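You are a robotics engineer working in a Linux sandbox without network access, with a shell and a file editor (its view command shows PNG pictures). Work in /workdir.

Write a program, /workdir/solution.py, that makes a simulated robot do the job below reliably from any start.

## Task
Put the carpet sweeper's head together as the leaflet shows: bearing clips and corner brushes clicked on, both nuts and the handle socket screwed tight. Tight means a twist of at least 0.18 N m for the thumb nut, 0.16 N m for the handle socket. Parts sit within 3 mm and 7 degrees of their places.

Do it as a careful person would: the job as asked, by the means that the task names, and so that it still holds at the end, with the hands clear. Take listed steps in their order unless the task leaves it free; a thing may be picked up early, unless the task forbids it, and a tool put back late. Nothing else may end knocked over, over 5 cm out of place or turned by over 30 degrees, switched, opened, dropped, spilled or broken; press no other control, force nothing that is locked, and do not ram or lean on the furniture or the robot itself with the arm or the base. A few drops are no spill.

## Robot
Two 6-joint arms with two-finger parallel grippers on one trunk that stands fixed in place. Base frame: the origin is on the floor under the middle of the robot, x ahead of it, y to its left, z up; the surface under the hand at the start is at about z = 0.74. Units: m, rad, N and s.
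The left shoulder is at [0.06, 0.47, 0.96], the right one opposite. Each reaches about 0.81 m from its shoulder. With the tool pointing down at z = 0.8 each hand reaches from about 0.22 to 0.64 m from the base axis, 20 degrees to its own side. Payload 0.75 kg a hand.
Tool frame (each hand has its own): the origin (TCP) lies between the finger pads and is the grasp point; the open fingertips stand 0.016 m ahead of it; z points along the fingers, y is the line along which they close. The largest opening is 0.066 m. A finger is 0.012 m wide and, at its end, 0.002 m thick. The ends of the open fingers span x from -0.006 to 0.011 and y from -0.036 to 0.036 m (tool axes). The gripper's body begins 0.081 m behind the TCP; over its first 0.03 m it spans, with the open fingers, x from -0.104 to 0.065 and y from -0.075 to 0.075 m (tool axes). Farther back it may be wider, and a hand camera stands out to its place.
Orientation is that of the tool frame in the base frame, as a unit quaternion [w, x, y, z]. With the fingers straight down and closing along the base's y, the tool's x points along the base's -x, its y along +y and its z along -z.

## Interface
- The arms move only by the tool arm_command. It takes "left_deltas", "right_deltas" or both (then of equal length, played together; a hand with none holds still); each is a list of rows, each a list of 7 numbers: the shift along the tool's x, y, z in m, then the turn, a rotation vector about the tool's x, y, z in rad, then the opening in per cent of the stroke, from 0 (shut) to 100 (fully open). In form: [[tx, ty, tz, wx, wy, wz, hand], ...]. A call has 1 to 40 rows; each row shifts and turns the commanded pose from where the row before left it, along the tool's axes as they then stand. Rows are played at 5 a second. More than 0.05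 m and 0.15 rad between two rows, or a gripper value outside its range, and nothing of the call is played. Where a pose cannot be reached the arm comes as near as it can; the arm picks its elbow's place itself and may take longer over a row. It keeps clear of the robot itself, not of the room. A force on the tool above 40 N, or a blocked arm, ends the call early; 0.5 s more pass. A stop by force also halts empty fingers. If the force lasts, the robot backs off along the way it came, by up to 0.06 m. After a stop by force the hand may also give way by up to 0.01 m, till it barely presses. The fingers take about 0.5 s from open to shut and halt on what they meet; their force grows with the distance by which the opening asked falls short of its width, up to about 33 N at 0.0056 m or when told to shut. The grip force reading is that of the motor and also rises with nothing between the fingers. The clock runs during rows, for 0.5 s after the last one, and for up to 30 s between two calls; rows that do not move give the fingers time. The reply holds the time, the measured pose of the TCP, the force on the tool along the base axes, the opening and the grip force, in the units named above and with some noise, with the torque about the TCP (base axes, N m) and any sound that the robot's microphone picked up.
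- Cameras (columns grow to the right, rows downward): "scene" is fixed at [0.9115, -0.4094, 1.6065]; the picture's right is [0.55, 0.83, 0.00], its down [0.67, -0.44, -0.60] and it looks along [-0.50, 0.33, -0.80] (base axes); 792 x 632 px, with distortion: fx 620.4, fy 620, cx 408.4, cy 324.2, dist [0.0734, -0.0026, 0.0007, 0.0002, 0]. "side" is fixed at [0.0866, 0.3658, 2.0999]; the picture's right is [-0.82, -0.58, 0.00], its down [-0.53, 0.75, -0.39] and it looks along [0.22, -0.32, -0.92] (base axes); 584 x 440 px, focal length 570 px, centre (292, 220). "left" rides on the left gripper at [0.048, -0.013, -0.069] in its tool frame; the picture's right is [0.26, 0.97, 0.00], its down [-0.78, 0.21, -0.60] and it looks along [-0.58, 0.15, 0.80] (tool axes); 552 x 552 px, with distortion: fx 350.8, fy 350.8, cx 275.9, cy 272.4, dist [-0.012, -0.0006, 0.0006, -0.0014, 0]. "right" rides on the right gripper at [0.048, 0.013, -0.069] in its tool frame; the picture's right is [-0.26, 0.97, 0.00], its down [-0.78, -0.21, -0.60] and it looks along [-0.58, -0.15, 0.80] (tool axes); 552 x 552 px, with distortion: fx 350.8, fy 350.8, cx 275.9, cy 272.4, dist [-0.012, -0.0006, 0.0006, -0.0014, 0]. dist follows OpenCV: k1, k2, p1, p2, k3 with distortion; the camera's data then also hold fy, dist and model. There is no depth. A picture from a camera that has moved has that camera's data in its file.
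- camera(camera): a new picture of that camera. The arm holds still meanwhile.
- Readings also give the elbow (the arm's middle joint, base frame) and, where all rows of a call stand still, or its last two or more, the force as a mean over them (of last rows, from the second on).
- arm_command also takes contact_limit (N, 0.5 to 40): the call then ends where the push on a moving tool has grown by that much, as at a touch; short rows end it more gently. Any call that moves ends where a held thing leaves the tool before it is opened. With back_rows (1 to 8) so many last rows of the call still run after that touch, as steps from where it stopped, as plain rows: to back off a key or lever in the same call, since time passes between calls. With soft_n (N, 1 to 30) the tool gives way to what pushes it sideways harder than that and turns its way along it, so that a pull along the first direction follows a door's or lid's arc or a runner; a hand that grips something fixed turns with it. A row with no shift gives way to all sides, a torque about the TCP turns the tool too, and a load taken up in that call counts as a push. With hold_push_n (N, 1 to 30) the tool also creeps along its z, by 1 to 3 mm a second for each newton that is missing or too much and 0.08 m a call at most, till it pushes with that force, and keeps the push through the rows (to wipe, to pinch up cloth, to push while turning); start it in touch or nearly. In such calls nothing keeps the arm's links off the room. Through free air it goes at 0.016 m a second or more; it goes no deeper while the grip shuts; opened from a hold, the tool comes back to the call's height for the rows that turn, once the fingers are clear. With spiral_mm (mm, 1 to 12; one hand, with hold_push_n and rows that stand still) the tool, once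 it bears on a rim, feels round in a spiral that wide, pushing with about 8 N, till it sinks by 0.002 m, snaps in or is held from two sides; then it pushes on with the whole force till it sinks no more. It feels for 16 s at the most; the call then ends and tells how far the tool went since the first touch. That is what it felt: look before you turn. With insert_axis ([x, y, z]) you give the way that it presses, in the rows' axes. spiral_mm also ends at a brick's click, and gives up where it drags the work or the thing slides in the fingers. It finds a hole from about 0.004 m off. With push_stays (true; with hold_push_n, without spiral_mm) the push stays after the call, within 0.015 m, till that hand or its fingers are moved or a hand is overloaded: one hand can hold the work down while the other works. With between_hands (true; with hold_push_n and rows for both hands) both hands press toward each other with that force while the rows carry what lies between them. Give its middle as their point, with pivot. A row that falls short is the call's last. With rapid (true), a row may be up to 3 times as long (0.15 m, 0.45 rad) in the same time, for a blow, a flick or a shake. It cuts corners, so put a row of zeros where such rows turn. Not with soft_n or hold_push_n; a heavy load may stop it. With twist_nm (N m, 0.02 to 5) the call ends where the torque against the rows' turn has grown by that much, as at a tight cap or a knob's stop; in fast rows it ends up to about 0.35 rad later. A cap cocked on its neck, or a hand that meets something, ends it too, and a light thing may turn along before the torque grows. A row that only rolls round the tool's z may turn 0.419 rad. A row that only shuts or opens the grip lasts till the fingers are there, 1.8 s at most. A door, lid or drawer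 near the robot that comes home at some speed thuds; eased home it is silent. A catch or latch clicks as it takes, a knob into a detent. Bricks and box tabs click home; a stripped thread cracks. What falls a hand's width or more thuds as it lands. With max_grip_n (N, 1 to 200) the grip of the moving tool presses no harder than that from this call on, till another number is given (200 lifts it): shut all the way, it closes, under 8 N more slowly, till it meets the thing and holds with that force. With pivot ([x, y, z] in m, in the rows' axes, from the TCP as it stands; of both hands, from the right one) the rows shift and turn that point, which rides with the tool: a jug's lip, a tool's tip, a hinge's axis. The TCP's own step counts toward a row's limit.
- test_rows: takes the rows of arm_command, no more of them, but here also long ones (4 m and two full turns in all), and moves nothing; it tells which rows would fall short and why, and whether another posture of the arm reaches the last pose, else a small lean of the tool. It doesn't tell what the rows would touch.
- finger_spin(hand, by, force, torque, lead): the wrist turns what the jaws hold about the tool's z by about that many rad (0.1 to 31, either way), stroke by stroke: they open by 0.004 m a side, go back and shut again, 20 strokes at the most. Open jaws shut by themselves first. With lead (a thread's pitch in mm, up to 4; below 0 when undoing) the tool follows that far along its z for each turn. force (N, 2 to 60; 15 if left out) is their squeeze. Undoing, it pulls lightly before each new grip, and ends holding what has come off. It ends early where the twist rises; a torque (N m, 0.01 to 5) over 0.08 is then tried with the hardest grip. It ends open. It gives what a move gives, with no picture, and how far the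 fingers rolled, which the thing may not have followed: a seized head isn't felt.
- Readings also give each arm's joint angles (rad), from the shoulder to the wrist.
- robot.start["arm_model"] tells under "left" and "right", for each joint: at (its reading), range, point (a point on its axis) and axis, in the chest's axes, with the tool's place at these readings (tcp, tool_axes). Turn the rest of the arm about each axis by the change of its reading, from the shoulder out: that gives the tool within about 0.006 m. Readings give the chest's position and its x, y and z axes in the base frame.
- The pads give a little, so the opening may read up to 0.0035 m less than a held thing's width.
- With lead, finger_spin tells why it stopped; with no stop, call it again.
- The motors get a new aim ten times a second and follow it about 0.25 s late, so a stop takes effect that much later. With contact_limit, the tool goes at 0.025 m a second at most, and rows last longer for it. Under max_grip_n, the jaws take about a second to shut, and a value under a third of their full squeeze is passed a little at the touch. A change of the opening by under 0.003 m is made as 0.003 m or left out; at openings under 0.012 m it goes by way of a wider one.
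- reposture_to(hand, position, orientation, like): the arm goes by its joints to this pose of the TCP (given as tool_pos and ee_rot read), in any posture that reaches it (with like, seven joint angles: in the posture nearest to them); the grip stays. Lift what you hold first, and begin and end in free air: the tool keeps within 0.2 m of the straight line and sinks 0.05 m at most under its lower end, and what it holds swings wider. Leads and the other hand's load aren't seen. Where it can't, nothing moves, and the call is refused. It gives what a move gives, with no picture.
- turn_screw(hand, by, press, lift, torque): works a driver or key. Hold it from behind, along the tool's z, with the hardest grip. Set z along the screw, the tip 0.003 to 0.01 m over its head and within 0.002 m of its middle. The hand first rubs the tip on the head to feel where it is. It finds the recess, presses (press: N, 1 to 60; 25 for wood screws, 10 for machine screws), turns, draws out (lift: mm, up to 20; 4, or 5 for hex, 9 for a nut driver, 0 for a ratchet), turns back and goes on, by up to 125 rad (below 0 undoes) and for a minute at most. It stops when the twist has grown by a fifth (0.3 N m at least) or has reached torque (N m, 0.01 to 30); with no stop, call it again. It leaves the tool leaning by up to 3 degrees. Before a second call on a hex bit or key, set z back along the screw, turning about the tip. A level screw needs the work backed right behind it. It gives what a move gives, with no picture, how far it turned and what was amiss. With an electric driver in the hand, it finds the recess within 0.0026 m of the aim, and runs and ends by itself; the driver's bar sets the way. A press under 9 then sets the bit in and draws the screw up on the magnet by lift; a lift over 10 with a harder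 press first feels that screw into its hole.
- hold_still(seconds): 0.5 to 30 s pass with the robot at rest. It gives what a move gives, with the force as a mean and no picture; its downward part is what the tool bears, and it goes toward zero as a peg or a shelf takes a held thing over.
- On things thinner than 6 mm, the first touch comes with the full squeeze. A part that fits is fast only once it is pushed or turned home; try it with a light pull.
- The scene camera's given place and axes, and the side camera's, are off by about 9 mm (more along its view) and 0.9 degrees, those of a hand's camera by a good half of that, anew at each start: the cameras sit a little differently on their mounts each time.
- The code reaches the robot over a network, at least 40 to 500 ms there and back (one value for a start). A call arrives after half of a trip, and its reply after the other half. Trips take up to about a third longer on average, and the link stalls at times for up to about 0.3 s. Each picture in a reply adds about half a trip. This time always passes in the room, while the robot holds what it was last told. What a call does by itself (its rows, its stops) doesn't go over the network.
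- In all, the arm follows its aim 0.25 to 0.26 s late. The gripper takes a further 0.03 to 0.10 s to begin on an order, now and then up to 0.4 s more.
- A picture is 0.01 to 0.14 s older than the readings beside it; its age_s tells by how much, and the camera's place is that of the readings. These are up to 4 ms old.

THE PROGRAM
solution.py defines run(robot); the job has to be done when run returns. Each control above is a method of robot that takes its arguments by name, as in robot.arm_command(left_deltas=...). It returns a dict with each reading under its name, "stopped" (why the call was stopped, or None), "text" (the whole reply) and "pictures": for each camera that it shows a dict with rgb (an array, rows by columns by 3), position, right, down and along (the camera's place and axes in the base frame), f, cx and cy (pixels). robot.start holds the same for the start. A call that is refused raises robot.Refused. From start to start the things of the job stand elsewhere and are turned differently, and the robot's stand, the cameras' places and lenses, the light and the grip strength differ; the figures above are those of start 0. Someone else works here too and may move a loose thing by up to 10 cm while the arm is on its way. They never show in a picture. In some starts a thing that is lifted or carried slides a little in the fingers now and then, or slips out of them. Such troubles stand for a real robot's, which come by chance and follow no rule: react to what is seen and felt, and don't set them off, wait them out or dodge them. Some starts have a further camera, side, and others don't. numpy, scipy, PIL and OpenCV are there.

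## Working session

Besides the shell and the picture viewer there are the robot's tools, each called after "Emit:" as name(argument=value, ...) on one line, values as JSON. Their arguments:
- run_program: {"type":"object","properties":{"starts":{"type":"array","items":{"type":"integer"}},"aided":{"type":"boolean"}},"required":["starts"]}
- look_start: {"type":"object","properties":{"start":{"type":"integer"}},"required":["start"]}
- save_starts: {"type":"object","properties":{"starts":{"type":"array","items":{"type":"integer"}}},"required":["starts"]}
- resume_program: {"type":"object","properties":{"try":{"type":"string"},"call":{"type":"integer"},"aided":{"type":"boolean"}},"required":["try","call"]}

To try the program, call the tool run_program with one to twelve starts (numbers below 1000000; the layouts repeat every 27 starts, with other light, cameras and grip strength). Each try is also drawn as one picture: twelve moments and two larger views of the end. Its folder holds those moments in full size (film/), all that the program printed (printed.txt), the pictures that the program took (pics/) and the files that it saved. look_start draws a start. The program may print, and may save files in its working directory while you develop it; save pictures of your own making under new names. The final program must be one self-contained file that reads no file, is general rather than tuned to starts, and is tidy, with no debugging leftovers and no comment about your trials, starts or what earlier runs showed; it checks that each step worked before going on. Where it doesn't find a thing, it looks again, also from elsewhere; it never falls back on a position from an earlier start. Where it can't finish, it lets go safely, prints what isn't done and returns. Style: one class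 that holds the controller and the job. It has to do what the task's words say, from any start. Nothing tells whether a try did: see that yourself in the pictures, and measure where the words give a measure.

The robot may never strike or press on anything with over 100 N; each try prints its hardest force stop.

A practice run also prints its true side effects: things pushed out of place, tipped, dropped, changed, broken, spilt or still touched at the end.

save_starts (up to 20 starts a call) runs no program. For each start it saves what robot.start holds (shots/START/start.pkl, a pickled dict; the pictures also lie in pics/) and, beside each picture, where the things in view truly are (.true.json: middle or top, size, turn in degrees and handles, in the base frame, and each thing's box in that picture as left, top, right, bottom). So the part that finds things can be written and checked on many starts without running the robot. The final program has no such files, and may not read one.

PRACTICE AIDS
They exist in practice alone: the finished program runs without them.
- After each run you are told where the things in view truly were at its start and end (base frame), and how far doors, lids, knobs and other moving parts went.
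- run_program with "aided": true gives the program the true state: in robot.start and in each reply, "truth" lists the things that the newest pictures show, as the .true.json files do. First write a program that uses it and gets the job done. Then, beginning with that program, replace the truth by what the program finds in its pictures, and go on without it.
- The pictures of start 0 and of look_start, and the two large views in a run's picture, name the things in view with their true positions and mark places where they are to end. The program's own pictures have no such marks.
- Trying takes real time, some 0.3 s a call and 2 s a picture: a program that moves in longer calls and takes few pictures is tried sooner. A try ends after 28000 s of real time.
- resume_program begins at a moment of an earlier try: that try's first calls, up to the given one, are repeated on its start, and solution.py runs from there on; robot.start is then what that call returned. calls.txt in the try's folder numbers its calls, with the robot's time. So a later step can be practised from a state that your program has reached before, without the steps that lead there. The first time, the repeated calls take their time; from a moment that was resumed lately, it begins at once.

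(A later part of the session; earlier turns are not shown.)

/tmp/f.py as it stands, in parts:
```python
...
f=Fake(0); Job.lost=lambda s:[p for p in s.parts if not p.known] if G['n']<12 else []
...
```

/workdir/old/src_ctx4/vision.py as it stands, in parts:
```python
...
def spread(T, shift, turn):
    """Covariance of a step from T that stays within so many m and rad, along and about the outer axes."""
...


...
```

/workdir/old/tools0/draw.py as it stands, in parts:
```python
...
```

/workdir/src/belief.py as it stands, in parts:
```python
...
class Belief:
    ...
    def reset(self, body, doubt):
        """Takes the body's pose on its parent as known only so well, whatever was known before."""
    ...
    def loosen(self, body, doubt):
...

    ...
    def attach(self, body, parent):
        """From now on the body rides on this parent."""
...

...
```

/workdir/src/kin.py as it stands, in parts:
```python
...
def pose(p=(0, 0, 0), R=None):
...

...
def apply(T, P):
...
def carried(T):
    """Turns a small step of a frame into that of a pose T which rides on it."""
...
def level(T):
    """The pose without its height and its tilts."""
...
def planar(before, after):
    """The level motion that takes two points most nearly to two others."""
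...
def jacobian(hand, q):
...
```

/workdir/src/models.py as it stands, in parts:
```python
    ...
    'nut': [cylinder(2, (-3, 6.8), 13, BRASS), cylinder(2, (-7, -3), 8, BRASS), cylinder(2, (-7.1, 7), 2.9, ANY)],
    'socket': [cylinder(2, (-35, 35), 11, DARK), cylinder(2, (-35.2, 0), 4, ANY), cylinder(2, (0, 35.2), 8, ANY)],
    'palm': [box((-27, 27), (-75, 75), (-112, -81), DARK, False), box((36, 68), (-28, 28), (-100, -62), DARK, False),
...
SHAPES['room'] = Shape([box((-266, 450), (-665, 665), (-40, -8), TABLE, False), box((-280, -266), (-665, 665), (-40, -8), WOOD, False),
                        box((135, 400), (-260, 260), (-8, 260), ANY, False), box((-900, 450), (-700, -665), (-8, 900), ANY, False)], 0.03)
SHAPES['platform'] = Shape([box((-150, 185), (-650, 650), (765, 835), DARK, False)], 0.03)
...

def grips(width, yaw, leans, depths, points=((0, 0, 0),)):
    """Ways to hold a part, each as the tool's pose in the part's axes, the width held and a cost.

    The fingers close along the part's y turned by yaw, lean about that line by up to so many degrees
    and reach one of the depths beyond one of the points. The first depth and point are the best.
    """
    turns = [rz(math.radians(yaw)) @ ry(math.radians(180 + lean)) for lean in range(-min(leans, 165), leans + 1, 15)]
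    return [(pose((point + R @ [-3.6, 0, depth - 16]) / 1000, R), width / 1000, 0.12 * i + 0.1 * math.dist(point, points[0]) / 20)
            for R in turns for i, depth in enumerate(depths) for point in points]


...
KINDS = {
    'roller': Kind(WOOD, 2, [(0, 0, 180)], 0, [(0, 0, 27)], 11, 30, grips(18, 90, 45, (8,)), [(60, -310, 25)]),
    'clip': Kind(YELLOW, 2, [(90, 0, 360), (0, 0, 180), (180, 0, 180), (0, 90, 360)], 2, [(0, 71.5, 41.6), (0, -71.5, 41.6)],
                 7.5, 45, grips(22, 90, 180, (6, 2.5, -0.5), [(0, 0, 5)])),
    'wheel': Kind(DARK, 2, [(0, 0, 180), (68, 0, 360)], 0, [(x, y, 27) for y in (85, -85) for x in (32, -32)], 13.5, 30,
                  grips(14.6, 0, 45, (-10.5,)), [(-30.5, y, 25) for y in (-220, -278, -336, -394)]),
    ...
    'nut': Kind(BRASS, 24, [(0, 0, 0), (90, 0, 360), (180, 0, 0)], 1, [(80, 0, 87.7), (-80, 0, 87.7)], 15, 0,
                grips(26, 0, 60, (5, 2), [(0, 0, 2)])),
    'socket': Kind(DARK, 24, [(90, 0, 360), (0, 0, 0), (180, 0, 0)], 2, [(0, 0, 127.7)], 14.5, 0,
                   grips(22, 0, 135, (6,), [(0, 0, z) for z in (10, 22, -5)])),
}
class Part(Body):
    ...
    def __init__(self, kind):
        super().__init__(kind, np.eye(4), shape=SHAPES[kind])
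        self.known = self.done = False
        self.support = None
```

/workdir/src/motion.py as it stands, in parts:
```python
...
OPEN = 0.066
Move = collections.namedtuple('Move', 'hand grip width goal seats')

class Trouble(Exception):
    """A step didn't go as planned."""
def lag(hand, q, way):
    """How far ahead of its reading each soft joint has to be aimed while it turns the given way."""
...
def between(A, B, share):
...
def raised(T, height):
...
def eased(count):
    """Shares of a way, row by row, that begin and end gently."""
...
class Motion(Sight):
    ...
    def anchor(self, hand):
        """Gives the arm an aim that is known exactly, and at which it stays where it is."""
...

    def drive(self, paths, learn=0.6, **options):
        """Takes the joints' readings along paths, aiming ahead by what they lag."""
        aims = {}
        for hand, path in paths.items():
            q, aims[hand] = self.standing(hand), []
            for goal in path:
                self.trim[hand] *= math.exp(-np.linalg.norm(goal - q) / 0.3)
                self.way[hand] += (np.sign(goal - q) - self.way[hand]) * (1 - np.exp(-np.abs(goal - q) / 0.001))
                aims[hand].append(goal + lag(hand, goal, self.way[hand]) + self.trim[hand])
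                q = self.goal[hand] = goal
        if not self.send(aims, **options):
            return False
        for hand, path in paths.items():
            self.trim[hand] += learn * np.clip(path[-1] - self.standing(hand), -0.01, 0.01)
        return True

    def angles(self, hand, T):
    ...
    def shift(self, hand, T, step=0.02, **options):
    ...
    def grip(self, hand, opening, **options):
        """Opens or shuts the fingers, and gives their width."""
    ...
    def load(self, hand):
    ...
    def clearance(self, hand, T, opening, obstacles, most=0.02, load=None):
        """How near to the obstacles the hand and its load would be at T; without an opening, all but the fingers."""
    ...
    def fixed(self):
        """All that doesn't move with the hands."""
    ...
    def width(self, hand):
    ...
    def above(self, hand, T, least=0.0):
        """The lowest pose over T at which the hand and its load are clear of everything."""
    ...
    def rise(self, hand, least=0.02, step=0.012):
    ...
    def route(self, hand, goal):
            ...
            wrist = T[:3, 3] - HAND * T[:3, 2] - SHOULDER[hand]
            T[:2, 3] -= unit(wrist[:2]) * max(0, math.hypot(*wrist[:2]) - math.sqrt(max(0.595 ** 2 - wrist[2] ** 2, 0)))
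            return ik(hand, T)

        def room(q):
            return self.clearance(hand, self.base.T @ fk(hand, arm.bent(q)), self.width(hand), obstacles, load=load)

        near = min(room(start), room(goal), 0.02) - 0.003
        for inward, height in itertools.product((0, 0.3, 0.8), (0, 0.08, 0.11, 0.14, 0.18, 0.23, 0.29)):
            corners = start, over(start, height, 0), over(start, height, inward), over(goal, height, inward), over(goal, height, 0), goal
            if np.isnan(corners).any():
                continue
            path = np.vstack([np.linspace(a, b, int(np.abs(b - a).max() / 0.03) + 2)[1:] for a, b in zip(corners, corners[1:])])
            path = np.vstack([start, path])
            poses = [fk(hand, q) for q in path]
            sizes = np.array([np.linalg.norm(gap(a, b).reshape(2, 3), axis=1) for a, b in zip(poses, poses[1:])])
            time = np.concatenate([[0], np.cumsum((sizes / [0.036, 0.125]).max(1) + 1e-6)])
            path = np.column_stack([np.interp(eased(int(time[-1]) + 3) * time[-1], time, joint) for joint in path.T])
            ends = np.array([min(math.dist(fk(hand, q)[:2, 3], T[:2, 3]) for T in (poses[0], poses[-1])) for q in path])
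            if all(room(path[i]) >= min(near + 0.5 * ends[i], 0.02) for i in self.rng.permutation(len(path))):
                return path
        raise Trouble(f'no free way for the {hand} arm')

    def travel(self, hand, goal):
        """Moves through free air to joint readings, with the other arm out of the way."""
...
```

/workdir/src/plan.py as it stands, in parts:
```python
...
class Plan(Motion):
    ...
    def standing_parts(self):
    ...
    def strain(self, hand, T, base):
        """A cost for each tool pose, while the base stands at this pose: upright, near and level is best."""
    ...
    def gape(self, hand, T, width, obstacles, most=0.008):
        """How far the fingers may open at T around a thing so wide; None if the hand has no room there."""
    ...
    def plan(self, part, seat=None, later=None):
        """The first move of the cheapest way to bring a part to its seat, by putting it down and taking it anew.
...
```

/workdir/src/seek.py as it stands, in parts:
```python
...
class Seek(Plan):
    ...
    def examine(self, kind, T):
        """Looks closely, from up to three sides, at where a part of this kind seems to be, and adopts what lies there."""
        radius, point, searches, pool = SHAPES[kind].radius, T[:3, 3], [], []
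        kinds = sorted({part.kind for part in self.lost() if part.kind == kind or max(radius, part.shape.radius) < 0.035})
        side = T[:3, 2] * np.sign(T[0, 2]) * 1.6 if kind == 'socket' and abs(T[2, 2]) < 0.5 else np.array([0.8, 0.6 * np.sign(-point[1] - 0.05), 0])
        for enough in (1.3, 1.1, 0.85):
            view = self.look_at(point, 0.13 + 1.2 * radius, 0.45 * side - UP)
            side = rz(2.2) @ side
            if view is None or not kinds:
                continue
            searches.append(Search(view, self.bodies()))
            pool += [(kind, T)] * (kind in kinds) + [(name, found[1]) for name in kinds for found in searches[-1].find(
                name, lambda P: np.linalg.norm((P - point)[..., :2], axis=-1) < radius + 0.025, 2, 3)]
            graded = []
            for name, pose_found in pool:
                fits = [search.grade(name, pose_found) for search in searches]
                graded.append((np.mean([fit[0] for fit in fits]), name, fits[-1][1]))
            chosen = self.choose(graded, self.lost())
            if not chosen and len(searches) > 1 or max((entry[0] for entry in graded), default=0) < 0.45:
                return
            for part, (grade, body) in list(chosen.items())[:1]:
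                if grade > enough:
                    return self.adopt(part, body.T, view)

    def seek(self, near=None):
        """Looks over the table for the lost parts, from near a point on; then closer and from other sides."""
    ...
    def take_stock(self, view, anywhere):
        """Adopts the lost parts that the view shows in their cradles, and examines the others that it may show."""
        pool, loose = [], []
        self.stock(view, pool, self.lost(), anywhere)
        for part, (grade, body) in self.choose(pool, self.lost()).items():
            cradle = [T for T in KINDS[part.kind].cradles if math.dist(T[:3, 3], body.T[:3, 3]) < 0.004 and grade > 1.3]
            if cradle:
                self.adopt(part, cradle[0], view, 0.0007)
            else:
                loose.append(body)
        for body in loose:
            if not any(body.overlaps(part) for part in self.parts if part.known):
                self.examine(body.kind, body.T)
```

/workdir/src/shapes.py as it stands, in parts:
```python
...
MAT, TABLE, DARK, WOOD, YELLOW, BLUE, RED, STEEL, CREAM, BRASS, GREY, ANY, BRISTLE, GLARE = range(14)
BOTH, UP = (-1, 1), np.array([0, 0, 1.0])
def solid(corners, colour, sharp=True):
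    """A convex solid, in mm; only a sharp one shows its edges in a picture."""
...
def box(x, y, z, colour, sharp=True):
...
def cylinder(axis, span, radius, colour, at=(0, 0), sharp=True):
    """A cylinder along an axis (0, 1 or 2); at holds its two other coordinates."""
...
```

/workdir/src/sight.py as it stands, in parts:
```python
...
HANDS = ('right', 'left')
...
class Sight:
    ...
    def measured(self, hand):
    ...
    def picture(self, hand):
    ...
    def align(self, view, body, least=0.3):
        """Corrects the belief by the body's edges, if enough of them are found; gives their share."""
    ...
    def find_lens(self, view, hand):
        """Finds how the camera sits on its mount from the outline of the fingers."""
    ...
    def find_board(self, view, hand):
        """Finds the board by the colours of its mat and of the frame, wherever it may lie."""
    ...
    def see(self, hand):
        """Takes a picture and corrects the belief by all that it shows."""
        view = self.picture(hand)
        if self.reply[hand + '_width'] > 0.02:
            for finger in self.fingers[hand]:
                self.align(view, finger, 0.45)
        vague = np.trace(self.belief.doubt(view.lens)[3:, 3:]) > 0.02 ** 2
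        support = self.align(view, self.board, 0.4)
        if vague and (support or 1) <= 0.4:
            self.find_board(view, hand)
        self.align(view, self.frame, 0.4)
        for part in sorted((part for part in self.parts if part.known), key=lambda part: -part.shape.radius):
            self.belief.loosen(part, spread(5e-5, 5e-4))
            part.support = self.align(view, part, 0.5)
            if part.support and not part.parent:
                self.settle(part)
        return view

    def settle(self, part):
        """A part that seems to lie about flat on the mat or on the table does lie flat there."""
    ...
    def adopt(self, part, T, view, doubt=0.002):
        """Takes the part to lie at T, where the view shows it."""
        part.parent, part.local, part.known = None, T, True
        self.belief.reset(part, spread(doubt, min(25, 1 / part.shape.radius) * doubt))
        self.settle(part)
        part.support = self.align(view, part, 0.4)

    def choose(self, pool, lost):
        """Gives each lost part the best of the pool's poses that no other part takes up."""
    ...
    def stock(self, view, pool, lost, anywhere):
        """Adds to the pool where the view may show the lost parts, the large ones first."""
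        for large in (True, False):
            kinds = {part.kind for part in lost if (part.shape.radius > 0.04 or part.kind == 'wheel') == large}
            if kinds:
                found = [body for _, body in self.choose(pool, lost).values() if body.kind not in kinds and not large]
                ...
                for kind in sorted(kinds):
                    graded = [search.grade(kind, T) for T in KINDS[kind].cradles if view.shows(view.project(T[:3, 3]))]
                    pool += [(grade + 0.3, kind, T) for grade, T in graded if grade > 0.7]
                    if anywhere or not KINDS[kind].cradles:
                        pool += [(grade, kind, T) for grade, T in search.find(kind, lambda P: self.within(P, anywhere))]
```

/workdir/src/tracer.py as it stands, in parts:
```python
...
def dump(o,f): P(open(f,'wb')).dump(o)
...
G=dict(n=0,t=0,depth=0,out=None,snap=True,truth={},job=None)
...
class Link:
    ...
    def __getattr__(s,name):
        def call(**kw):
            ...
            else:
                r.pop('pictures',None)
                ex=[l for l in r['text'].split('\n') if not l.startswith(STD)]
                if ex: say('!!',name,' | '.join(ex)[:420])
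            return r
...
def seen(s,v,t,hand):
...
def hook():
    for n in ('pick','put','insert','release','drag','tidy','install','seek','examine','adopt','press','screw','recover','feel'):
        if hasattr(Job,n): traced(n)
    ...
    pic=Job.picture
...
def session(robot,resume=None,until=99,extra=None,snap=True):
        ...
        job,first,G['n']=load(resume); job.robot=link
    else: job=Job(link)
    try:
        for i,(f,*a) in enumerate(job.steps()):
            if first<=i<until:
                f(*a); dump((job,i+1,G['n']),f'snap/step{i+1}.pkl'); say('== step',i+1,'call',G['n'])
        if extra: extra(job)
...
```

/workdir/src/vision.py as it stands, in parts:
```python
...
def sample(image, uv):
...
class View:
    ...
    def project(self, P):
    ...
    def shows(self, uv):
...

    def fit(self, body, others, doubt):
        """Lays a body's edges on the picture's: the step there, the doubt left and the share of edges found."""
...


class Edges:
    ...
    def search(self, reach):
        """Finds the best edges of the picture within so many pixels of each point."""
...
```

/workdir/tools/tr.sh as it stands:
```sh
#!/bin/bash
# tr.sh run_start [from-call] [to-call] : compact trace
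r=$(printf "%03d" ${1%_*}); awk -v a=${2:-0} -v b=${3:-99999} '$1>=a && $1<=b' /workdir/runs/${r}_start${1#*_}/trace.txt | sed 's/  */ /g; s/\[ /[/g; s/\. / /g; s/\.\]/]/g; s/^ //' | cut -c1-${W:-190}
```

View /workdir/v/a.png

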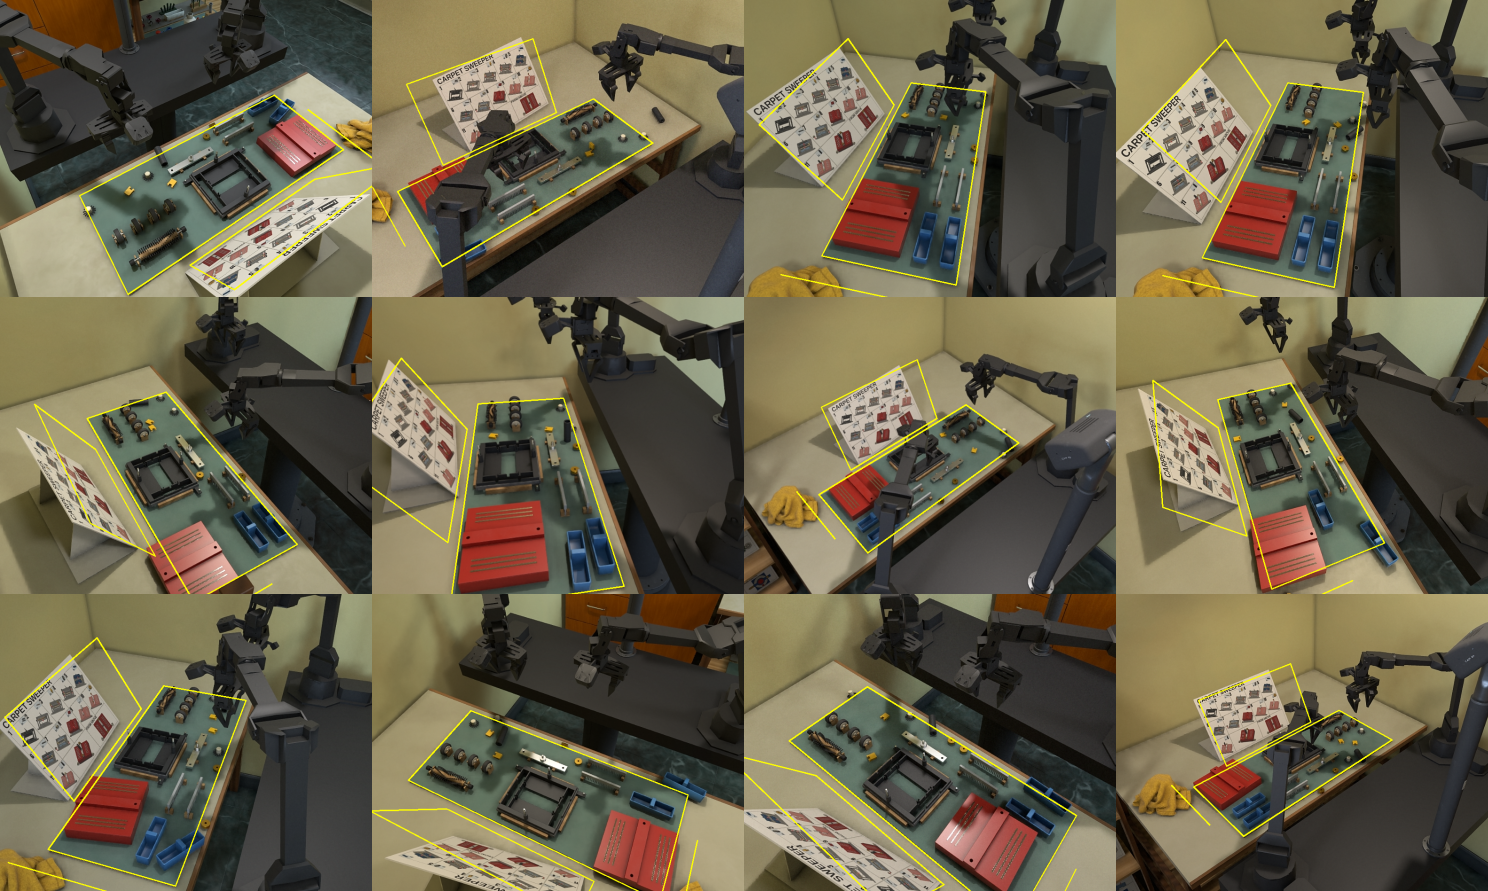

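```bash
cd /workdir; OMP_NUM_THREADS=1 python tools/snap.py -n 2 -s 700 17_7:108,112,116,122
```

```text
(no output)
```

View /workdir/v/a.png

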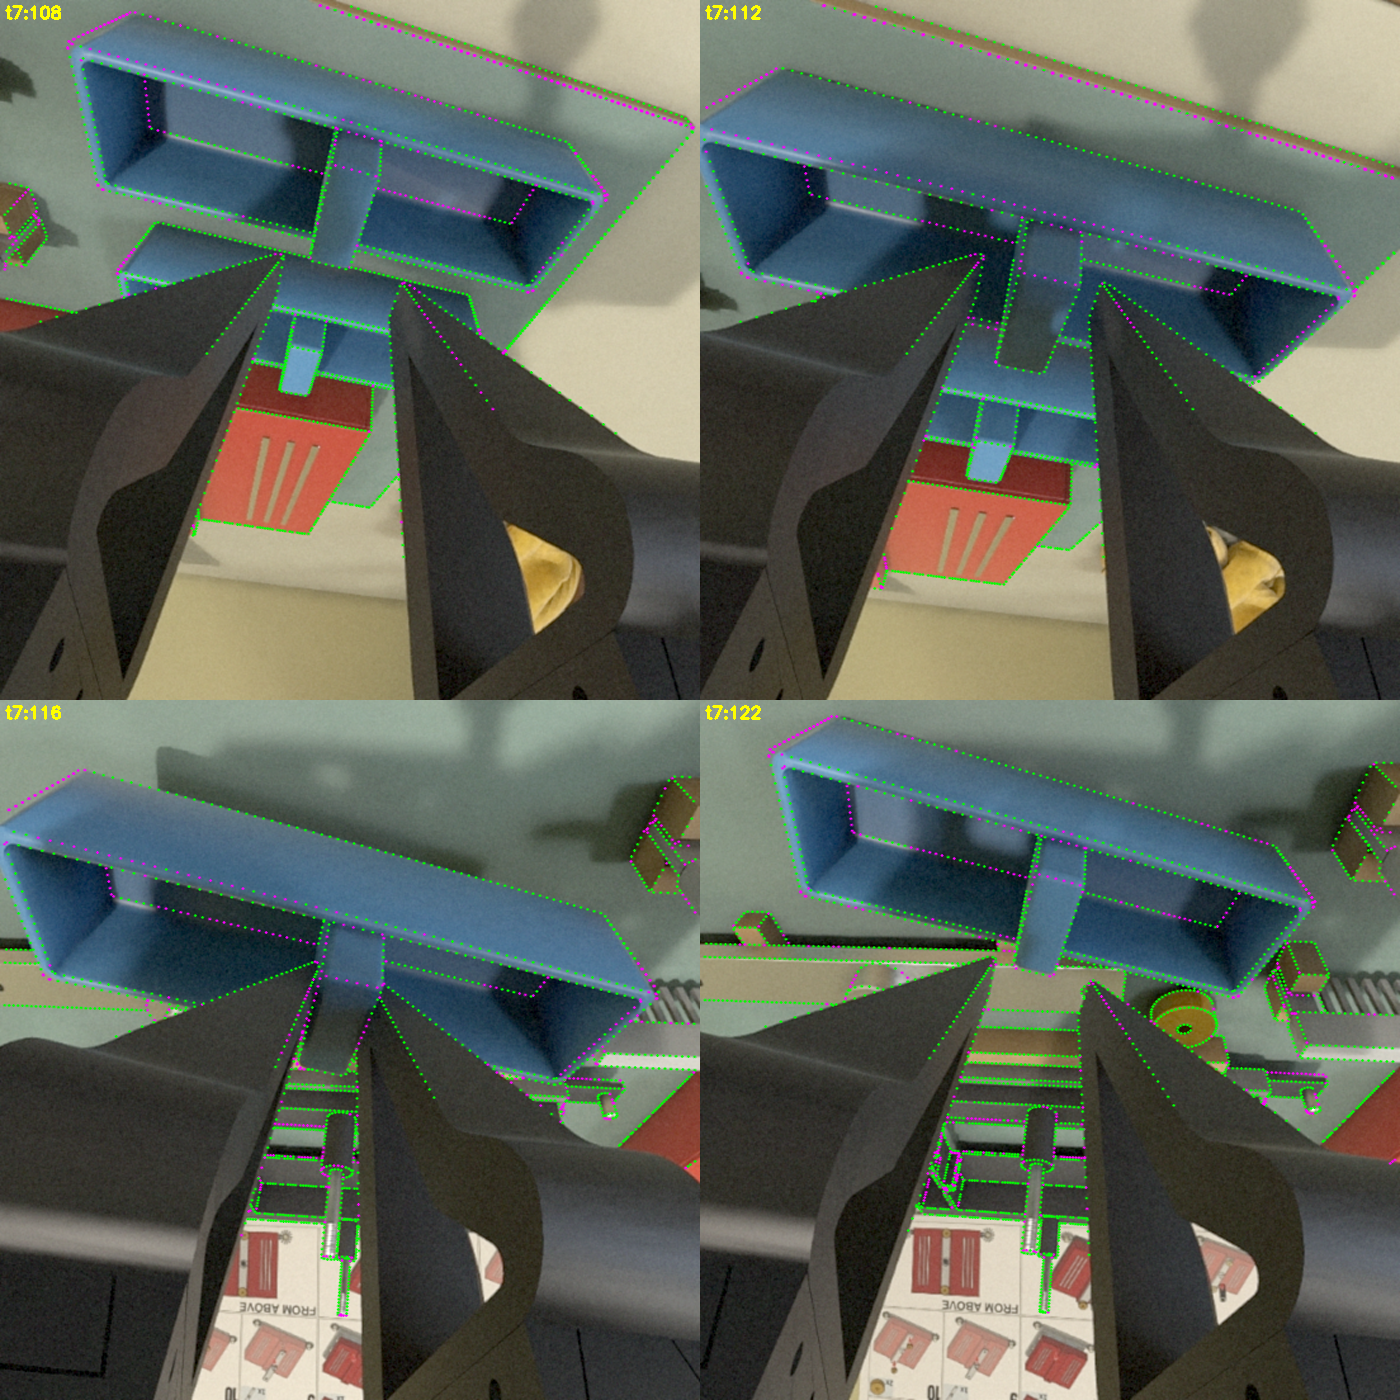

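```bash
cd /workdir; python - <<'E'
import re
def sub(f,a,b,n=1):
    s=open(f).read(); assert a in s,(f,a); open(f,'w').write(s.replace(a,b,n))
M='src/models.py'
sub(M,"[cylinder(2, (-35, 35), 11, DARK), cylinder(2, (-35.2, 0), 4, ANY), cylinder(2, (0, 35.2), 8, ANY)]","[cylinder(2, (-40, 40), 12.2, DARK), cylinder(2, (-40.2, 0), 4.3, ANY), cylinder(2, (0, 40.2), 8.7, ANY)]")
sub(M,"box((135, 400), (-260, 260), (-8, 260), ANY, False), box(","solid([(x, y, z) for x, z in ((160, -8), (310, 270), (400, -8)) for y in (-250, 250)], ANY, False),\n                        box((-40, 260), (515, 665), (-8, 50), ANY, False), box(")
sub(M,"points=((0, 0, 0),)):","points=((0, 0, 0),), middle=3.6):")
sub(M,"and reach one of the depths beyond one of the points. The first depth and point are the best.","and reach one of the depths beyond one of the points, which lies at this middle along the tool's x.\n    The first depth and point are the best.")
sub(M,"R @ [-3.6, 0, depth - 16]","R @ [-middle, 0, depth - 16]")
sub(M,"grips(26, 0, 60, (5, 2), [(0, 0, 2)])","grips(26, 0, 60, (6, 3), [(0, 0, 2)], 0)")
sub(M,"[(0, 0, 127.7)], 14.5, 0,\n                   grips(22, 0, 135, (6,), [(0, 0, z) for z in (10, 22, -5)])","[(0, 0, 132.7)], 14.5, 0,\n                   grips(24.4, 0, 135, (8,), [(0, 0, z) for z in (15, 28, 0)], 0)")
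sub(M,"        self.support = None","        self.support, self.sense = None, 0.0")
V='src/vision.py'
sub(V,"    def fit(self, body, others, doubt):",'''    def seams(self, T):
        """How clearly the two fine seams of the socket show where they would if it lay at T."""
        eye = apply(inv(T), self.T[:3, 3])
        turn, z = np.meshgrid(math.atan2(eye[1], eye[0]) + np.linspace(-0.7, 0.7, 15), np.add.outer([-24.3, 20.2], np.arange(-10, 11) / 4))
        points = np.stack([12.2 * np.cos(turn), 12.2 * np.sin(turn), z], -1) / 1000
        grey = sample(self.hue[..., 2], self.project(apply(T, points))).mean(1).reshape(2, -1)
        return np.clip((np.minimum(grey[:, :-8], grey[:, 8:]) - grey[:, 4:-4]).max(1), 0, 0.1).sum()

    def fit(self, body, others, doubt):''')
S='src/sight.py'
sub(S,'''            part.support = self.align(view, part, 0.5)
            if part.support and not part.parent:
                self.settle(part)
        return view
''','''            self.track(view, part)
        return view

    def track(self, view, part):
        """Follows a part in a view. The socket's seams tell which way round it lies."""
        part.support = self.align(view, part, 0.4)
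        if (part.support or 0) > 0.4 and not part.parent:
            self.settle(part)
            if part.kind == 'socket':
                turned = part.T @ pose(R=rx(np.pi))
                part.sense += view.seams(part.T) - view.seams(turned)
                if part.sense < 0:
                    part.local, part.sense = turned, -part.sense
                    self.belief.reset(part, spread(0.001, 0.02))
''')
sub(S,"part.parent, part.local, part.known = None, T, True","part.parent, part.local, part.known, part.sense = None, T, True, 0.0")
sub(S,"        part.support = self.align(view, part, 0.4)\n\n    def choose","        self.track(view, part)\n\n    def choose")
sub(S,'''                    graded = [search.grade(kind, T) for T in KINDS[kind].cradles if view.shows(view.project(T[:3, 3]))]
                    pool += [(grade + 0.3, kind, T) for grade, T in graded if grade > 0.7]
''','''                    for cradle in (T for T in KINDS[kind].cradles if view.shows(view.project(T[:3, 3]))):
                        grade, T = search.grade(kind, cradle)
                        pool += [(grade + 0.3, kind, cradle)] * int(grade > 0.7 and math.dist(T[:3, 3], cradle[:3, 3]) < 0.005)
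''')
K='src/seek.py'
sub(K,'''            cradle = [T for T in KINDS[part.kind].cradles if math.dist(T[:3, 3], body.T[:3, 3]) < 0.004 and grade > 1.3]
            if cradle:
                self.adopt(part, cradle[0], view, 0.0007)
''','''            if any(T is body.local for T in KINDS[part.kind].cradles):
                self.adopt(part, body.T, view, 0.0007)
''')
sub(K,"        side = T[:3, 2] * np.sign(T[0, 2]) * 1.6 if kind == 'socket' and abs(T[2, 2]) < 0.5 else np.array([0.8, 0.6 * np.sign(-point[1] - 0.05), 0])","        side = np.array([0.8, 0.6 * np.sign(-point[1] - 0.05), 0])")
O='src/motion.py'
sub(O,"Move = collections.namedtuple","COMPLIANCE = np.array([3.5, 3.55, 2, 9, 6, 9]) / 1000\nMove = collections.namedtuple")
sub(O,'''    def drive(self, paths, learn=0.6, **options):
        """Takes the joints' readings along paths, aiming ahead by what they lag."""''','''    def drive(self, paths, learn=0.6, push=0.0, **options):
        """Takes the joints' readings along paths, aiming ahead by what they lag, and by a downward push in N."""''')
sub(O,"            for goal in path:\n","            for goal, force in zip(path, np.broadcast_to(push, len(path))):\n")
sub(O,"self.way[hand]) + self.trim[hand])","self.way[hand]) + self.trim[hand] - force * COMPLIANCE * jacobian(hand, goal)[2])")
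sub(O,"for inward, height in itertools.product((0, 0.3, 0.8),","for spare, inward, height in itertools.product((0.02, 0.004), (0, 0.3, 0.8),")
sub(O,"ends[i], 0.02) for","ends[i], spare) for")
T='src/tracer.py'
sub(T,"                r.pop('pictures',None)\n","                r.pop('pictures',None)\n                if G['job'] and name=='arm_command' and not r['stopped']: pickle.dump([(h,G['job'].aim[h].copy(),{k[len(h)+1:]:v for k,v in r.items() if k.startswith(h)}) for h in HANDS if h+'_deltas' in kw],open('mech.pkl','ab'))\n")
sub(T,"    else: job=Job(link)\n","    else: job=Job(link)\n    G['job']=job\n")
sub(T,"f(*a); dump(","job.persist(f,*a); dump(")
sub(T,"'recover','feel')","'put_back','feel')")
E
cat > src/work.py <<'E'
from seek import *


class Job(Seek):
    def prepare(self):
        for hand in HANDS:
            self.anchor(hand)
        for hand in HANDS:
            view = self.picture(hand)
            self.find_lens(view, hand)
            self.find_board(view, hand)
        self.seek()
        self.home = self.base.T

    def aim_at(self, hand, target, tolerance, tries=3):
        """Moves and looks till the tool stands at a target that is known the better, the more is seen."""
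        for _ in range(tries):
            self.shift(hand, target(), 0.012)
            self.see(hand)
            if math.dist(self.arm[hand].T[:2, 3], target()[:2, 3]) < tolerance and abs((self.arm[hand].T - target())[2, 3]) < 0.001:
                break

    def lose(self, part, why):
        self.belief.attach(part, None)
        part.known, self.missed_at = False, part.T[:3, 3]
        raise Trouble(f'the {part.kind} {why}')

    def pick(self, part, move):
        hand, planned = move.hand, part.T
        obstacles = [body for body in self.fixed() if body is not part]
        self.opening[hand] = self.gape(hand, part.T @ move.grip, move.width, obstacles)
        self.travel(hand, self.angles(hand, self.above(hand, part.T @ move.grip, 0.035)))
        self.see(hand)
        if (part.support or 1) < 0.35:
            self.lose(part, 'is not where it was')
        if part.T[:3, 2] @ planned[:3, 2] < 0:
            raise Trouble(f'the {part.kind} lies the other way round')
        self.aim_at(hand, lambda: raised(part.T @ move.grip, 0.012), 0.002, 1)
        self.aim_at(hand, lambda: part.T @ move.grip, 0.001, 2)
        if not -0.005 < self.grip(hand, 0) - move.width < 0.003:
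            self.lose(part, 'was missed')
        self.origin = move._replace(goal=part.T, seats=False)
        self.belief.attach(part, self.arm[hand])
        self.centre(part, move.grip)
        self.rise(hand, 0.025, 0.008)

    def centre(self, part, grip):
        """The part lies squarely between the fingers, as in this grip, but may have slid along them."""
        held = part.local @ grip
        held = pose(held[:3, 3] * [1, 0, 1], rot(np.cross(held[:3, 1], [0, 1, 0])) @ held[:3, :3])
        part.local = held @ inv(grip)
        doubt = spread([0.0015, 0.0002, 0.0015], [0.008, 0.05, 0.012])
        self.belief.reset(part, carried(part.local) @ doubt @ carried(part.local).T)

    def release(self, part, move, parent=None):
        hand = move.hand
        obstacles = [body for body in self.fixed() if body is not part]
        self.belief.attach(part, parent)
        self.belief.loosen(part, spread(0.001, 0.02))
        self.grip(hand, self.gape(hand, self.arm[hand].T, move.width, obstacles, 0.005) or move.width + 0.004)
        self.rise(hand, 0.03, 0.006)
        self.see(hand)

    def put(self, part, move):
        hand = move.hand

        def target(height):
            return raised(move.goal, height) @ inv(part.local)

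        self.travel(hand, self.angles(hand, self.above(hand, target(0.025))))
        self.see(hand)
        self.aim_at(hand, lambda: target(0.005), 0.003, 1)
        self.shift(hand, target(-0.0005), 0.003, learn=0)
        self.release(part, move)

    def press(self, hand, T, force):
        """Pushes straight down toward T with a force that grows and fades again."""
        ramp = np.array([0.2, 0.4, 0.6, 0.8, 1, 1, 1, 0.5, 0.1])
        self.drive({hand: [self.angles(hand, T)] * len(ramp)}, learn=0, push=force * ramp)

    def insert(self, part, move):
        hand, kind, seat = move.hand, KINDS[part.kind], inv(self.frame.T) @ move.goal

        def target(height):
            return raised(self.frame.T @ seat, height) @ inv(part.local)

        def height():
            return (inv(seat) @ inv(self.frame.T) @ part.T)[2, 3]

        self.travel(hand, self.angles(hand, self.above(hand, target(kind.entry + 0.012))))
        self.see(hand)
        for attempt in range(4):
            self.aim_at(hand, lambda: target(kind.entry + 0.003), 0.0005)
            self.shift(hand, target(kind.entry - 0.005), 0.004, learn=0)
            self.see(hand)
            if height() < kind.entry - 0.0025:
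                break
        self.shift(hand, target(-0.002), 0.005, learn=0)
        self.see(hand)
        if part.kind in ('clip', 'brush'):
            for force in (10, 20, 30):
                self.press(hand, target(0), force)
                self.see(hand)
        self.release(part, move, self.frame)
        part.done = True

    def handles(self, hand, goal):
        """The best pose and opening in which the hand can hold a cradle, both now and with the base at goal."""
        if hand == 'right':
            holds = [(T[:3, 3] * [1, 1, 0] + [0, 0, 0.012], 0, 0.031) for T in KINDS['wheel'].cradles]
        else:
            holds = [(T[:3, 3] * [1, 1, 0] + [0, side * 0.063, 0.004], np.pi / 2, 0.024) for T in KINDS['comb'].cradles for side in BOTH]
        options = [(pose(point, rz(yaw + flip) @ ry(np.pi)) @ pose([-0.0036, 0, -0.016]), width) for point, yaw, width in holds for flip in (0, np.pi)]
        poses = np.array([T for T, _ in options])
        costs = self.strain(hand, poses, self.base.T) + self.strain(hand, poses, goal) + np.abs(np.abs(poses[:, 1, 3]) - 0.26)
        for i in np.argsort(costs):
            opening = costs[i] < np.inf and self.gape(hand, *options[i], self.fixed(), 0.005)
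            if opening:
                return options[i][0], opening
        raise Trouble(f'the {hand} hand finds no hold on the board')

    def drag(self, goal):
        """Slides the board with both hands, till the base stands at goal as seen from it."""
        holds = {hand: self.handles(hand, goal) for hand in HANDS}
        for hand, (T, opening) in holds.items():
            self.opening[hand] = opening
            self.travel(hand, self.angles(hand, self.above(hand, T, 0.04)))
            self.see(hand)
            self.aim_at(hand, lambda: raised(T, 0.02), 0.002, 1)
            self.aim_at(hand, lambda: T, 0.0015, 1)
            self.grip(hand, 0)
            self.tied = True
        first, table = {hand: self.measured(hand) for hand in HANDS}, inv(self.base.T) @ self.room.T
        start, end = inv(self.base.T), inv(goal)
        done = np.eye(4)
        for _ in range(3):
            rest = end @ inv(done @ start)
            far = math.dist((done @ start)[:3, 3], end[:3, 3])
            if far < 0.003:
                break
            ends = {hand: rest @ fk(hand, self.goal[hand]) for hand in HANDS}
            paths = {hand: [ik(hand, between(fk(hand, self.goal[hand]), ends[hand], share)) for share in eased(int(far / 0.008) + 4)] for hand in HANDS}
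            if not self.drive(paths, learn=0):
                break
            done = planar([first[hand][:3, 3] for hand in HANDS], [self.measured(hand)[:3, 3] for hand in HANDS])
        done = planar([first[hand][:3, 3] for hand in HANDS], [self.measured(hand)[:3, 3] for hand in HANDS])
        self.base.local = inv(done @ start)
        self.belief.loosen(self.base, carried(self.base.T) @ spread([0.003, 0.003, 0.001], [0.002, 0.002, 0.008]) @ carried(self.base.T).T)
        for hand in HANDS:
            self.anchor(hand)
        for hand, (T, opening) in holds.items():
            self.grip(hand, opening)
        for hand in HANDS:
            self.rise(hand, 0.05, 0.008)
            self.see(hand)
        self.room.local = level(self.base.T @ table)
        self.tied = False

    def workplace(self):
        """The pose of the base, as seen from the board, at which the right arm reaches all seats from above."""
        board = inv(self.home)
        y = max(board[1, 3] - 0.175, -0.2)
        x = SHOULDER['right'][0] - 0.08 + math.sqrt(0.565 ** 2 - (y - SHOULDER['right'][1]) ** 2)
        return inv(pose([x, y, 0], rz(min(0, 4 * (x - 0.472)))) @ inv(level(board)) @ board)

    def tidy(self):
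        """Moves the parts onto the mat that the board would shove, leave behind or carry out of reach."""
        later = self.workplace()
        for part in sorted(self.standing_parts(), key=lambda part: -part.shape.radius):
            corners = apply(part.T, part.shape.corners)
            over = np.max(np.abs(corners[:, :2] - self.board.shape.middle[:2]) - [0.18, 0.44])
            place = apply(inv(later), part.T[:3, 3])
            cramped = place[0] < 0.275 or apply(inv(self.room.T) @ self.base.T, place)[1] < -0.585
            if over > min(0.3 * part.shape.radius, 0.02) or corners[:, 2].min() < -0.002 or cramped and part.kind != 'comb':
                move = self.plan(part, KINDS[part.kind].seats[0], later)
                self.pick(part, move)
                self.put(part, move)

    def install(self, name, seat):
        for _ in range(5):
            part = next(part for part in self.parts if part.kind == name and not part.done)
            move = self.plan(part, seat)
            self.pick(part, move)
            if move.seats:
                return self.insert(part, move)
            self.put(part, move)

    def recover(self):
        """Puts back what a hand holds, takes the hands clear and finds the parts that have gone astray."""
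        self.tied = False
        for hand in HANDS:
            part = self.load(hand)
            if part and self.reply[hand + '_width'] < self.origin.width - 0.005:
                with contextlib.suppress(Trouble):
                    self.lose(part, 'has slipped out')
            elif part:
                self.rise(hand)
                self.put(part, self.origin)
            if self.clearance(hand, self.arm[hand].T, self.width(hand), self.fixed(), 0.008) < 0.008 or self.opening[hand] == 0:
                self.grip(hand, min(OPEN, max(self.opening[hand], self.reply[hand + '_width'] + 0.008)))
                self.rise(hand, 0.03)
        self.seek(self.missed_at)

    def persist(self, action, *details):
        """Does a step; after a trouble it puts things in order and tries anew."""
        for attempt in range(6):
            try:
                if attempt:
                    self.recover()
                return action(*details)
            except Trouble as trouble:
                print(f'Setback: {trouble}.')
        raise Trouble('too many setbacks')

    def steps(self):
        self.missed_at = None
        yield self.prepare,
        yield self.tidy,
        yield lambda: self.drag(self.workplace()),
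        for name, kind in KINDS.items():
            for seat in kind.seats:
                yield self.install, name, seat
        yield lambda: self.drag(self.home),
E
cat > solution.py <<'E'
import sys; sys.path.insert(0,'/workdir/src')
from tracer import *
def run(robot): session(robot,until=10)
E
cd /tmp && OMP_NUM_THREADS=1 timeout 300 python /tmp/f.py; tail -3 /tmp/trace.txt | cut -c1-300
```

```text
  13     9   see r b0.00 f0.00 
  13     9   stock cpu 0.0
  13     9  == step 1 call 13
```

Emit:
run_program(starts=[0,5,7], aided=true)

```text
start 0: the program ran to its end; ended at 412 s after 253 calls; force stops 0; side effects: sweep brush is still touched; picture: runs/018_start0/film.png
truly, at the start (base frame, m): brush roller middle [0.62, -0.335, 0.773], turned 0.0 degrees; sweeper wheel middle [0.529, -0.245, 0.773], turned 0.0 degrees; sweeper wheel middle [0.529, -0.303, 0.773], turned 0.0 degrees; fluff pan middle [0.422, 0.353, 0.771], turned -74.0 degrees; brush comb middle [0.415, 0.135, 0.771], turned -90.0 degrees; sweeper wheel middle [0.529, -0.361, 0.773], turned 0.0 degrees; sweeper wheel middle [0.529, -0.419, 0.773], turned 0.0 degrees; fluff pan middle [0.352, 0.315, 0.771], turned -90.0 degrees; brush comb middle [0.355, 0.135, 0.771], turned -90.0 degrees; sweeper hood middle [0.57, 0.275, 0.772], turned -90.0 degrees; handle yoke middle [0.415, -0.085, 0.775], turned 0.0 degrees; bearing clip middle [0.4, -0.324, 0.752], turned -68.0 degrees; corner brush middle [0.381, -0.243, 0.759], turned -104.0 degrees; thumb nut middle [0.314, 0.085, 0.752], turned 154.0 degrees; bearing clip middle [0.453, -0.189, 0.752], turned 113.0 degrees; corner brush middle [0.392, -0.46, 0.759], turned 90.0 degrees
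truly, at the end (base frame, m): brush roller middle [0.526, -0.515, 0.773], turned 179.0 degrees; sweeper wheel middle [0.437, -0.422, 0.773], turned -1.0 degrees; sweeper wheel middle [0.435, -0.48, 0.773], turned -1.0 degrees; fluff pan middle [0.342, 0.178, 0.771], turned -75.0 degrees; brush comb middle [0.33, -0.04, 0.771], turned -91.0 degrees; sweeper wheel middle [0.434, -0.538, 0.773], turned -1.0 degrees; sweeper wheel middle [0.433, -0.596, 0.773], turned -1.0 degrees; fluff pan middle [0.418, -0.036, 0.771], turned -1.0 degrees; brush comb middle [0.27, -0.038, 0.771], turned -91.0 degrees; sweeper hood middle [0.488, 0.097, 0.772], turned -91.0 degrees; handle yoke middle [0.326, -0.26, 0.775], turned -1.0 degrees; bearing clip middle [0.305, -0.498, 0.752], turned -60.0 degrees; corner brush middle [0.288, -0.417, 0.759], turned -105.0 degrees; thumb nut middle [0.277, -0.248, 0.755], turned -123.0 degrees; bearing clip middle [0.361, -0.365, 0.752], turned 99.0 degrees; corner brush middle [0.351, -0.572, 0.759], turned -33.0 degrees
Setback: the socket is not where it was.
Setback: the roller was missed.
Setback: the roller was missed.
Setback: the roller was missed.
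Setback: the roller was missed.
Setback: the roller was missed.
Setback: the roller was missed.

start 5: the program ran to its end; ended at 394 s after 231 calls; force stops 0; side effects: sweep brush is still touched; picture: runs/018_start5/film.png
truly, at the start (base frame, m): brush roller middle [0.62, -0.335, 0.773], turned 0.0 degrees; sweeper wheel middle [0.529, -0.245, 0.773], turned 0.0 degrees; sweeper wheel middle [0.529, -0.303, 0.773], turned 0.0 degrees; fluff pan middle [0.309, 0.149, 0.769], turned -92.0 degrees; brush comb middle [0.415, 0.135, 0.771], turned -90.0 degrees; sweeper wheel middle [0.529, -0.361, 0.773], turned 0.0 degrees; sweeper wheel middle [0.529, -0.419, 0.773], turned 0.0 degrees; fluff pan middle [0.352, 0.315, 0.771], turned -90.0 degrees; brush comb middle [0.355, 0.135, 0.771], turned -90.0 degrees; sweeper hood middle [0.587, 0.321, 0.772], turned -174.0 degrees; handle yoke middle [0.415, -0.085, 0.775], turned 0.0 degrees; bearing clip middle [0.409, -0.209, 0.752], turned 33.0 degrees; corner brush middle [0.362, -0.227, 0.759], turned -111.0 degrees; thumb nut middle [0.424, 0.035, 0.755], turned -90.0 degrees; bearing clip middle [0.59, -0.216, 0.752], turned -69.0 degrees; corner brush middle [0.336, -0.15, 0.759], turned -157.0 degrees
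truly, at the end (base frame, m): brush roller middle [0.54, -0.508, 0.773], turned 0.0 degrees; sweeper wheel middle [0.449, -0.417, 0.773], turned 0.0 degrees; sweeper wheel middle [0.449, -0.475, 0.773], turned 0.0 degrees; fluff pan middle [0.268, -0.191, 0.771], turned 90.0 degrees; brush comb middle [0.333, -0.037, 0.771], turned -90.0 degrees; sweeper wheel middle [0.449, -0.533, 0.773], turned 0.0 degrees; sweeper wheel middle [0.449, -0.591, 0.773], turned 0.0 degrees; fluff pan middle [0.291, 0.105, 0.771], turned -60.0 degrees; brush comb middle [0.273, -0.038, 0.771], turned -90.0 degrees; sweeper hood middle [0.46, 0.08, 0.772], turned 120.0 degrees; handle yoke middle [0.334, -0.257, 0.775], turned 0.0 degrees; bearing clip middle [0.328, -0.381, 0.752], turned 22.0 degrees; corner brush middle [0.281, -0.4, 0.759], turned -110.0 degrees; thumb nut middle [0.342, -0.137, 0.755], turned -90.0 degrees; bearing clip middle [0.509, -0.388, 0.752], turned -59.0 degrees; corner brush middle [0.325, -0.574, 0.759], turned 158.0 degrees
Setback: the roller was missed.
Setback: the roller was missed.
Setback: the roller was missed.
Setback: the roller was missed.
Setback: the roller was missed.
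Setback: the roller was missed.

start 7: the program ran to its end; ended at 371 s after 237 calls; force stops 0; side effects: sweep brush is still touched; picture: runs/018_start7/film.png
truly, at the start (base frame, m): brush roller middle [0.67, -0.285, 0.773], turned 0.0 degrees; sweeper wheel middle [0.579, -0.195, 0.773], turned 0.0 degrees; sweeper wheel middle [0.579, -0.253, 0.773], turned 0.0 degrees; fluff pan middle [0.472, 0.365, 0.771], turned -90.0 degrees; brush comb middle [0.465, 0.185, 0.771], turned -90.0 degrees; sweeper wheel middle [0.579, -0.311, 0.773], turned 0.0 degrees; sweeper wheel middle [0.579, -0.369, 0.773], turned 0.0 degrees; fluff pan middle [0.402, 0.365, 0.771], turned -90.0 degrees; brush comb middle [0.405, 0.185, 0.771], turned -90.0 degrees; sweeper hood middle [0.686, 0.376, 0.771], turned 90.0 degrees; handle yoke middle [0.465, -0.035, 0.775], turned 0.0 degrees; bearing clip middle [0.521, -0.265, 0.752], turned -59.0 degrees; corner brush middle [0.414, -0.386, 0.759], turned -91.0 degrees; thumb nut middle [0.489, 0.085, 0.755], turned -81.0 degrees; bearing clip middle [0.527, -0.228, 0.752], turned -87.0 degrees; corner brush middle [0.405, -0.274, 0.759], turned 12.0 degrees
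truly, at the end (base frame, m): brush roller middle [0.47, -0.464, 0.773], turned 174.0 degrees; sweeper wheel middle [0.388, -0.366, 0.773], turned -6.0 degrees; sweeper wheel middle [0.383, -0.424, 0.773], turned -6.0 degrees; fluff pan middle [0.339, 0.202, 0.771], turned -96.0 degrees; brush comb middle [0.313, 0.024, 0.771], turned -96.0 degrees; sweeper wheel middle [0.377, -0.481, 0.773], turned -6.0 degrees; sweeper wheel middle [0.371, -0.539, 0.773], turned -6.0 degrees; fluff pan middle [0.25, -0.125, 0.771], turned 69.0 degrees; brush comb middle [0.254, 0.03, 0.771], turned -96.0 degrees; sweeper hood middle [0.489, 0.172, 0.772], turned 84.0 degrees; handle yoke middle [0.291, -0.195, 0.775], turned -6.0 degrees; bearing clip middle [0.323, -0.43, 0.752], turned -68.0 degrees; corner brush middle [0.258, -0.447, 0.759], turned -172.0 degrees; thumb nut middle [0.327, -0.078, 0.755], turned -87.0 degrees; bearing clip middle [0.333, -0.393, 0.752], turned -95.0 degrees; corner brush middle [0.266, -0.368, 0.759], turned -108.0 degrees
Setback: the roller was missed.
Setback: the roller was missed.
Setback: the roller was missed.
Setback: the roller was missed.
Setback: the roller was missed.
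Setback: the roller was missed.
```

```bash
cd /workdir; W=150 tools/tr.sh 18_7 | awk '/ drag/{p=1} p' | head -64
```

```text
139 242 drag [-460 103 -750]
141 245 see r b0.68 f0.00 nut s0.00 [-177.9 159 7.3] t0
142 247 shift r miss [0.7 0.6 0.1] F [-9 -2 3] w40.8
143 247 see r b0.68 f0.00 nut s0.00 [-177.9 159 7.3] t0
144 249 shift r miss [0 0 -0.6] F [-0 1 3] w40.8
145 249 see r b0.67 f0.00 nut s0.00 [-177.9 159 7.3] t0
146 250 grip r 0.0 -> 30.9
148 254 see l b0.73 f0.00 nut s0.60 [-177.9 158.9 7.2] t0
149 256 shift l miss [-0.2 0.4 -0.3] F [0 0 2] w32.7
150 256 see l b0.76 f0.00 nut s0.67 [-177.9 159 7.1] t0
151 258 shift l miss [0.3 0.3 -0.2] F [2 -0 3] w32.7
152 258 see l b0.71 f0.00 nut s0.70 [-177.9 159.1 7.1] t0
153 260 grip l 0.0 -> 23.7
158 272 grip r 41.0 -> 40.8
159 274 grip l 34.0 -> 33.9
160 276 shift r miss [0.9 1.3 -0.5] F [-1 1 -6] w40.8
161 276 see r b0.69 f0.00 nut s0.00 [-177.9 159.1 7.1] t0
162 279 shift l miss [-0.6 0.4 -0.5] F [-0 2 -6] w33.9
163 279 see l b0.53 f0.00 nut s0.64 [-177.8 159.1 7.1] t0
163 279 == step 3 call 163
163 279 install roller [0 0 27]
163 279 plan roller@[60 -310 25]t0 r>[-0 0 27]SEAT lean 0 0 goal tilt 0 cpu 0.0
163 279 pick roller@[60 -310 25]t0 r>[-0 0 27]SEAT
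165 284 see r b0.77 f0.72 roller s0.82 [59.7 -310.1 24.9] t0
166 286 shift r miss [0.2 -1.4 5.4] F [-4 -0 14] w35.4
167 286 see r b0.76 f0.70 roller s0.81 [59.9 -310.1 24.8] t0
168 288 shift r miss [0.1 -1 11.5] F [-11 -0 31] w38.7
169 288 see r b0.76 f0.75 roller s0.80 [60 -310.1 24.8] t0
170 290 shift r miss [-0.7 -1 7.7] F [-12 -1 26] w39.6
171 290 see r b0.77 f0.75 roller s0.85 [60 -310.1 24.8] t0
172 292 grip r 0.0 -> 39.6
172 292 TROUBLE the roller was missed
173 293 grip r 47.6 -> 47.4
174 294 shift r miss [0.1 1.3 -3.9] F [-0 1 -5] w47.4
174 294 seek [60 -310 25]
176 296 see r b0.72 f0.72 
176 296 stock cpu 0.4 roller[60 -310 25]:1.34
176 296 adopt roller [60 -310 25] 0.0007
176 296 install roller [0 0 27]
176 296 plan roller@[60 -309 25]t0 r>[-0 0 27]SEAT lean 0 0 goal tilt 0 cpu 0.0
176 296 pick roller@[60 -309 25]t0 r>[-0 0 27]SEAT
178 300 see r b0.77 f0.71 roller s0.82 [60.5 -309.4 24.8] t0
179 302 shift r miss [-0.8 -0.2 4.4] F [-3 0 13] w35.7
180 302 see r b0.75 f0.69 roller s0.83 [60.5 -309.4 24.8] t0 wheel:0.38
181 304 shift r miss [-0.3 0.1 10.2] F [-15 0 27] w39.0
182 304 see r b0.76 f0.75 roller s0.81 [60.5 -309.5 24.7] t0
183 306 shift r miss [-0.4 0.2 9.6] F [-17 -0 28] w39.0
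184 306 see r b0.76 f0.76 roller s0.81 [60.5 -309.5 24.7] t0
185 308 grip r 0.0 -> 39.0
185 308 TROUBLE the roller was missed
186 309 grip r 47.0 -> 47.1
187 311 shift r miss [0.6 -0.1 -3.6] F [-1 0 -6] w47.1
187 311 seek [61 -310 25]
189 313 see r b0.72 f0.72 pan:0.25
189 313 stock cpu 0.4 roller[60 -310 25]:1.30
189 313 adopt roller [60 -310 25] 0.0007
189 313 install roller [0 0 27]
189 313 plan roller@[60 -309 25]t0 r>[-0 0 27]SEAT lean 0 0 goal tilt 0 cpu 0.0
189 313 pick roller@[60 -309 25]t0 r>[-0 0 27]SEAT
191 316 see r b0.77 f0.73 roller s0.82 [60.3 -309.4 24.8] t0
192 318 shift r miss [-0.6 -0.3 5 ] F [-2 1 13] w35.4
193 318 see r b0.76 f0.70 roller s0.84 [60.4 -309.4 24.7] t0
194 320 shift r miss [-0.4 -0.6 11.7] F [-14 0 29] w38.7
195 320 see r b0.77 f0.76 roller s0.79 [60.4 -309.4 24.7] t0
```

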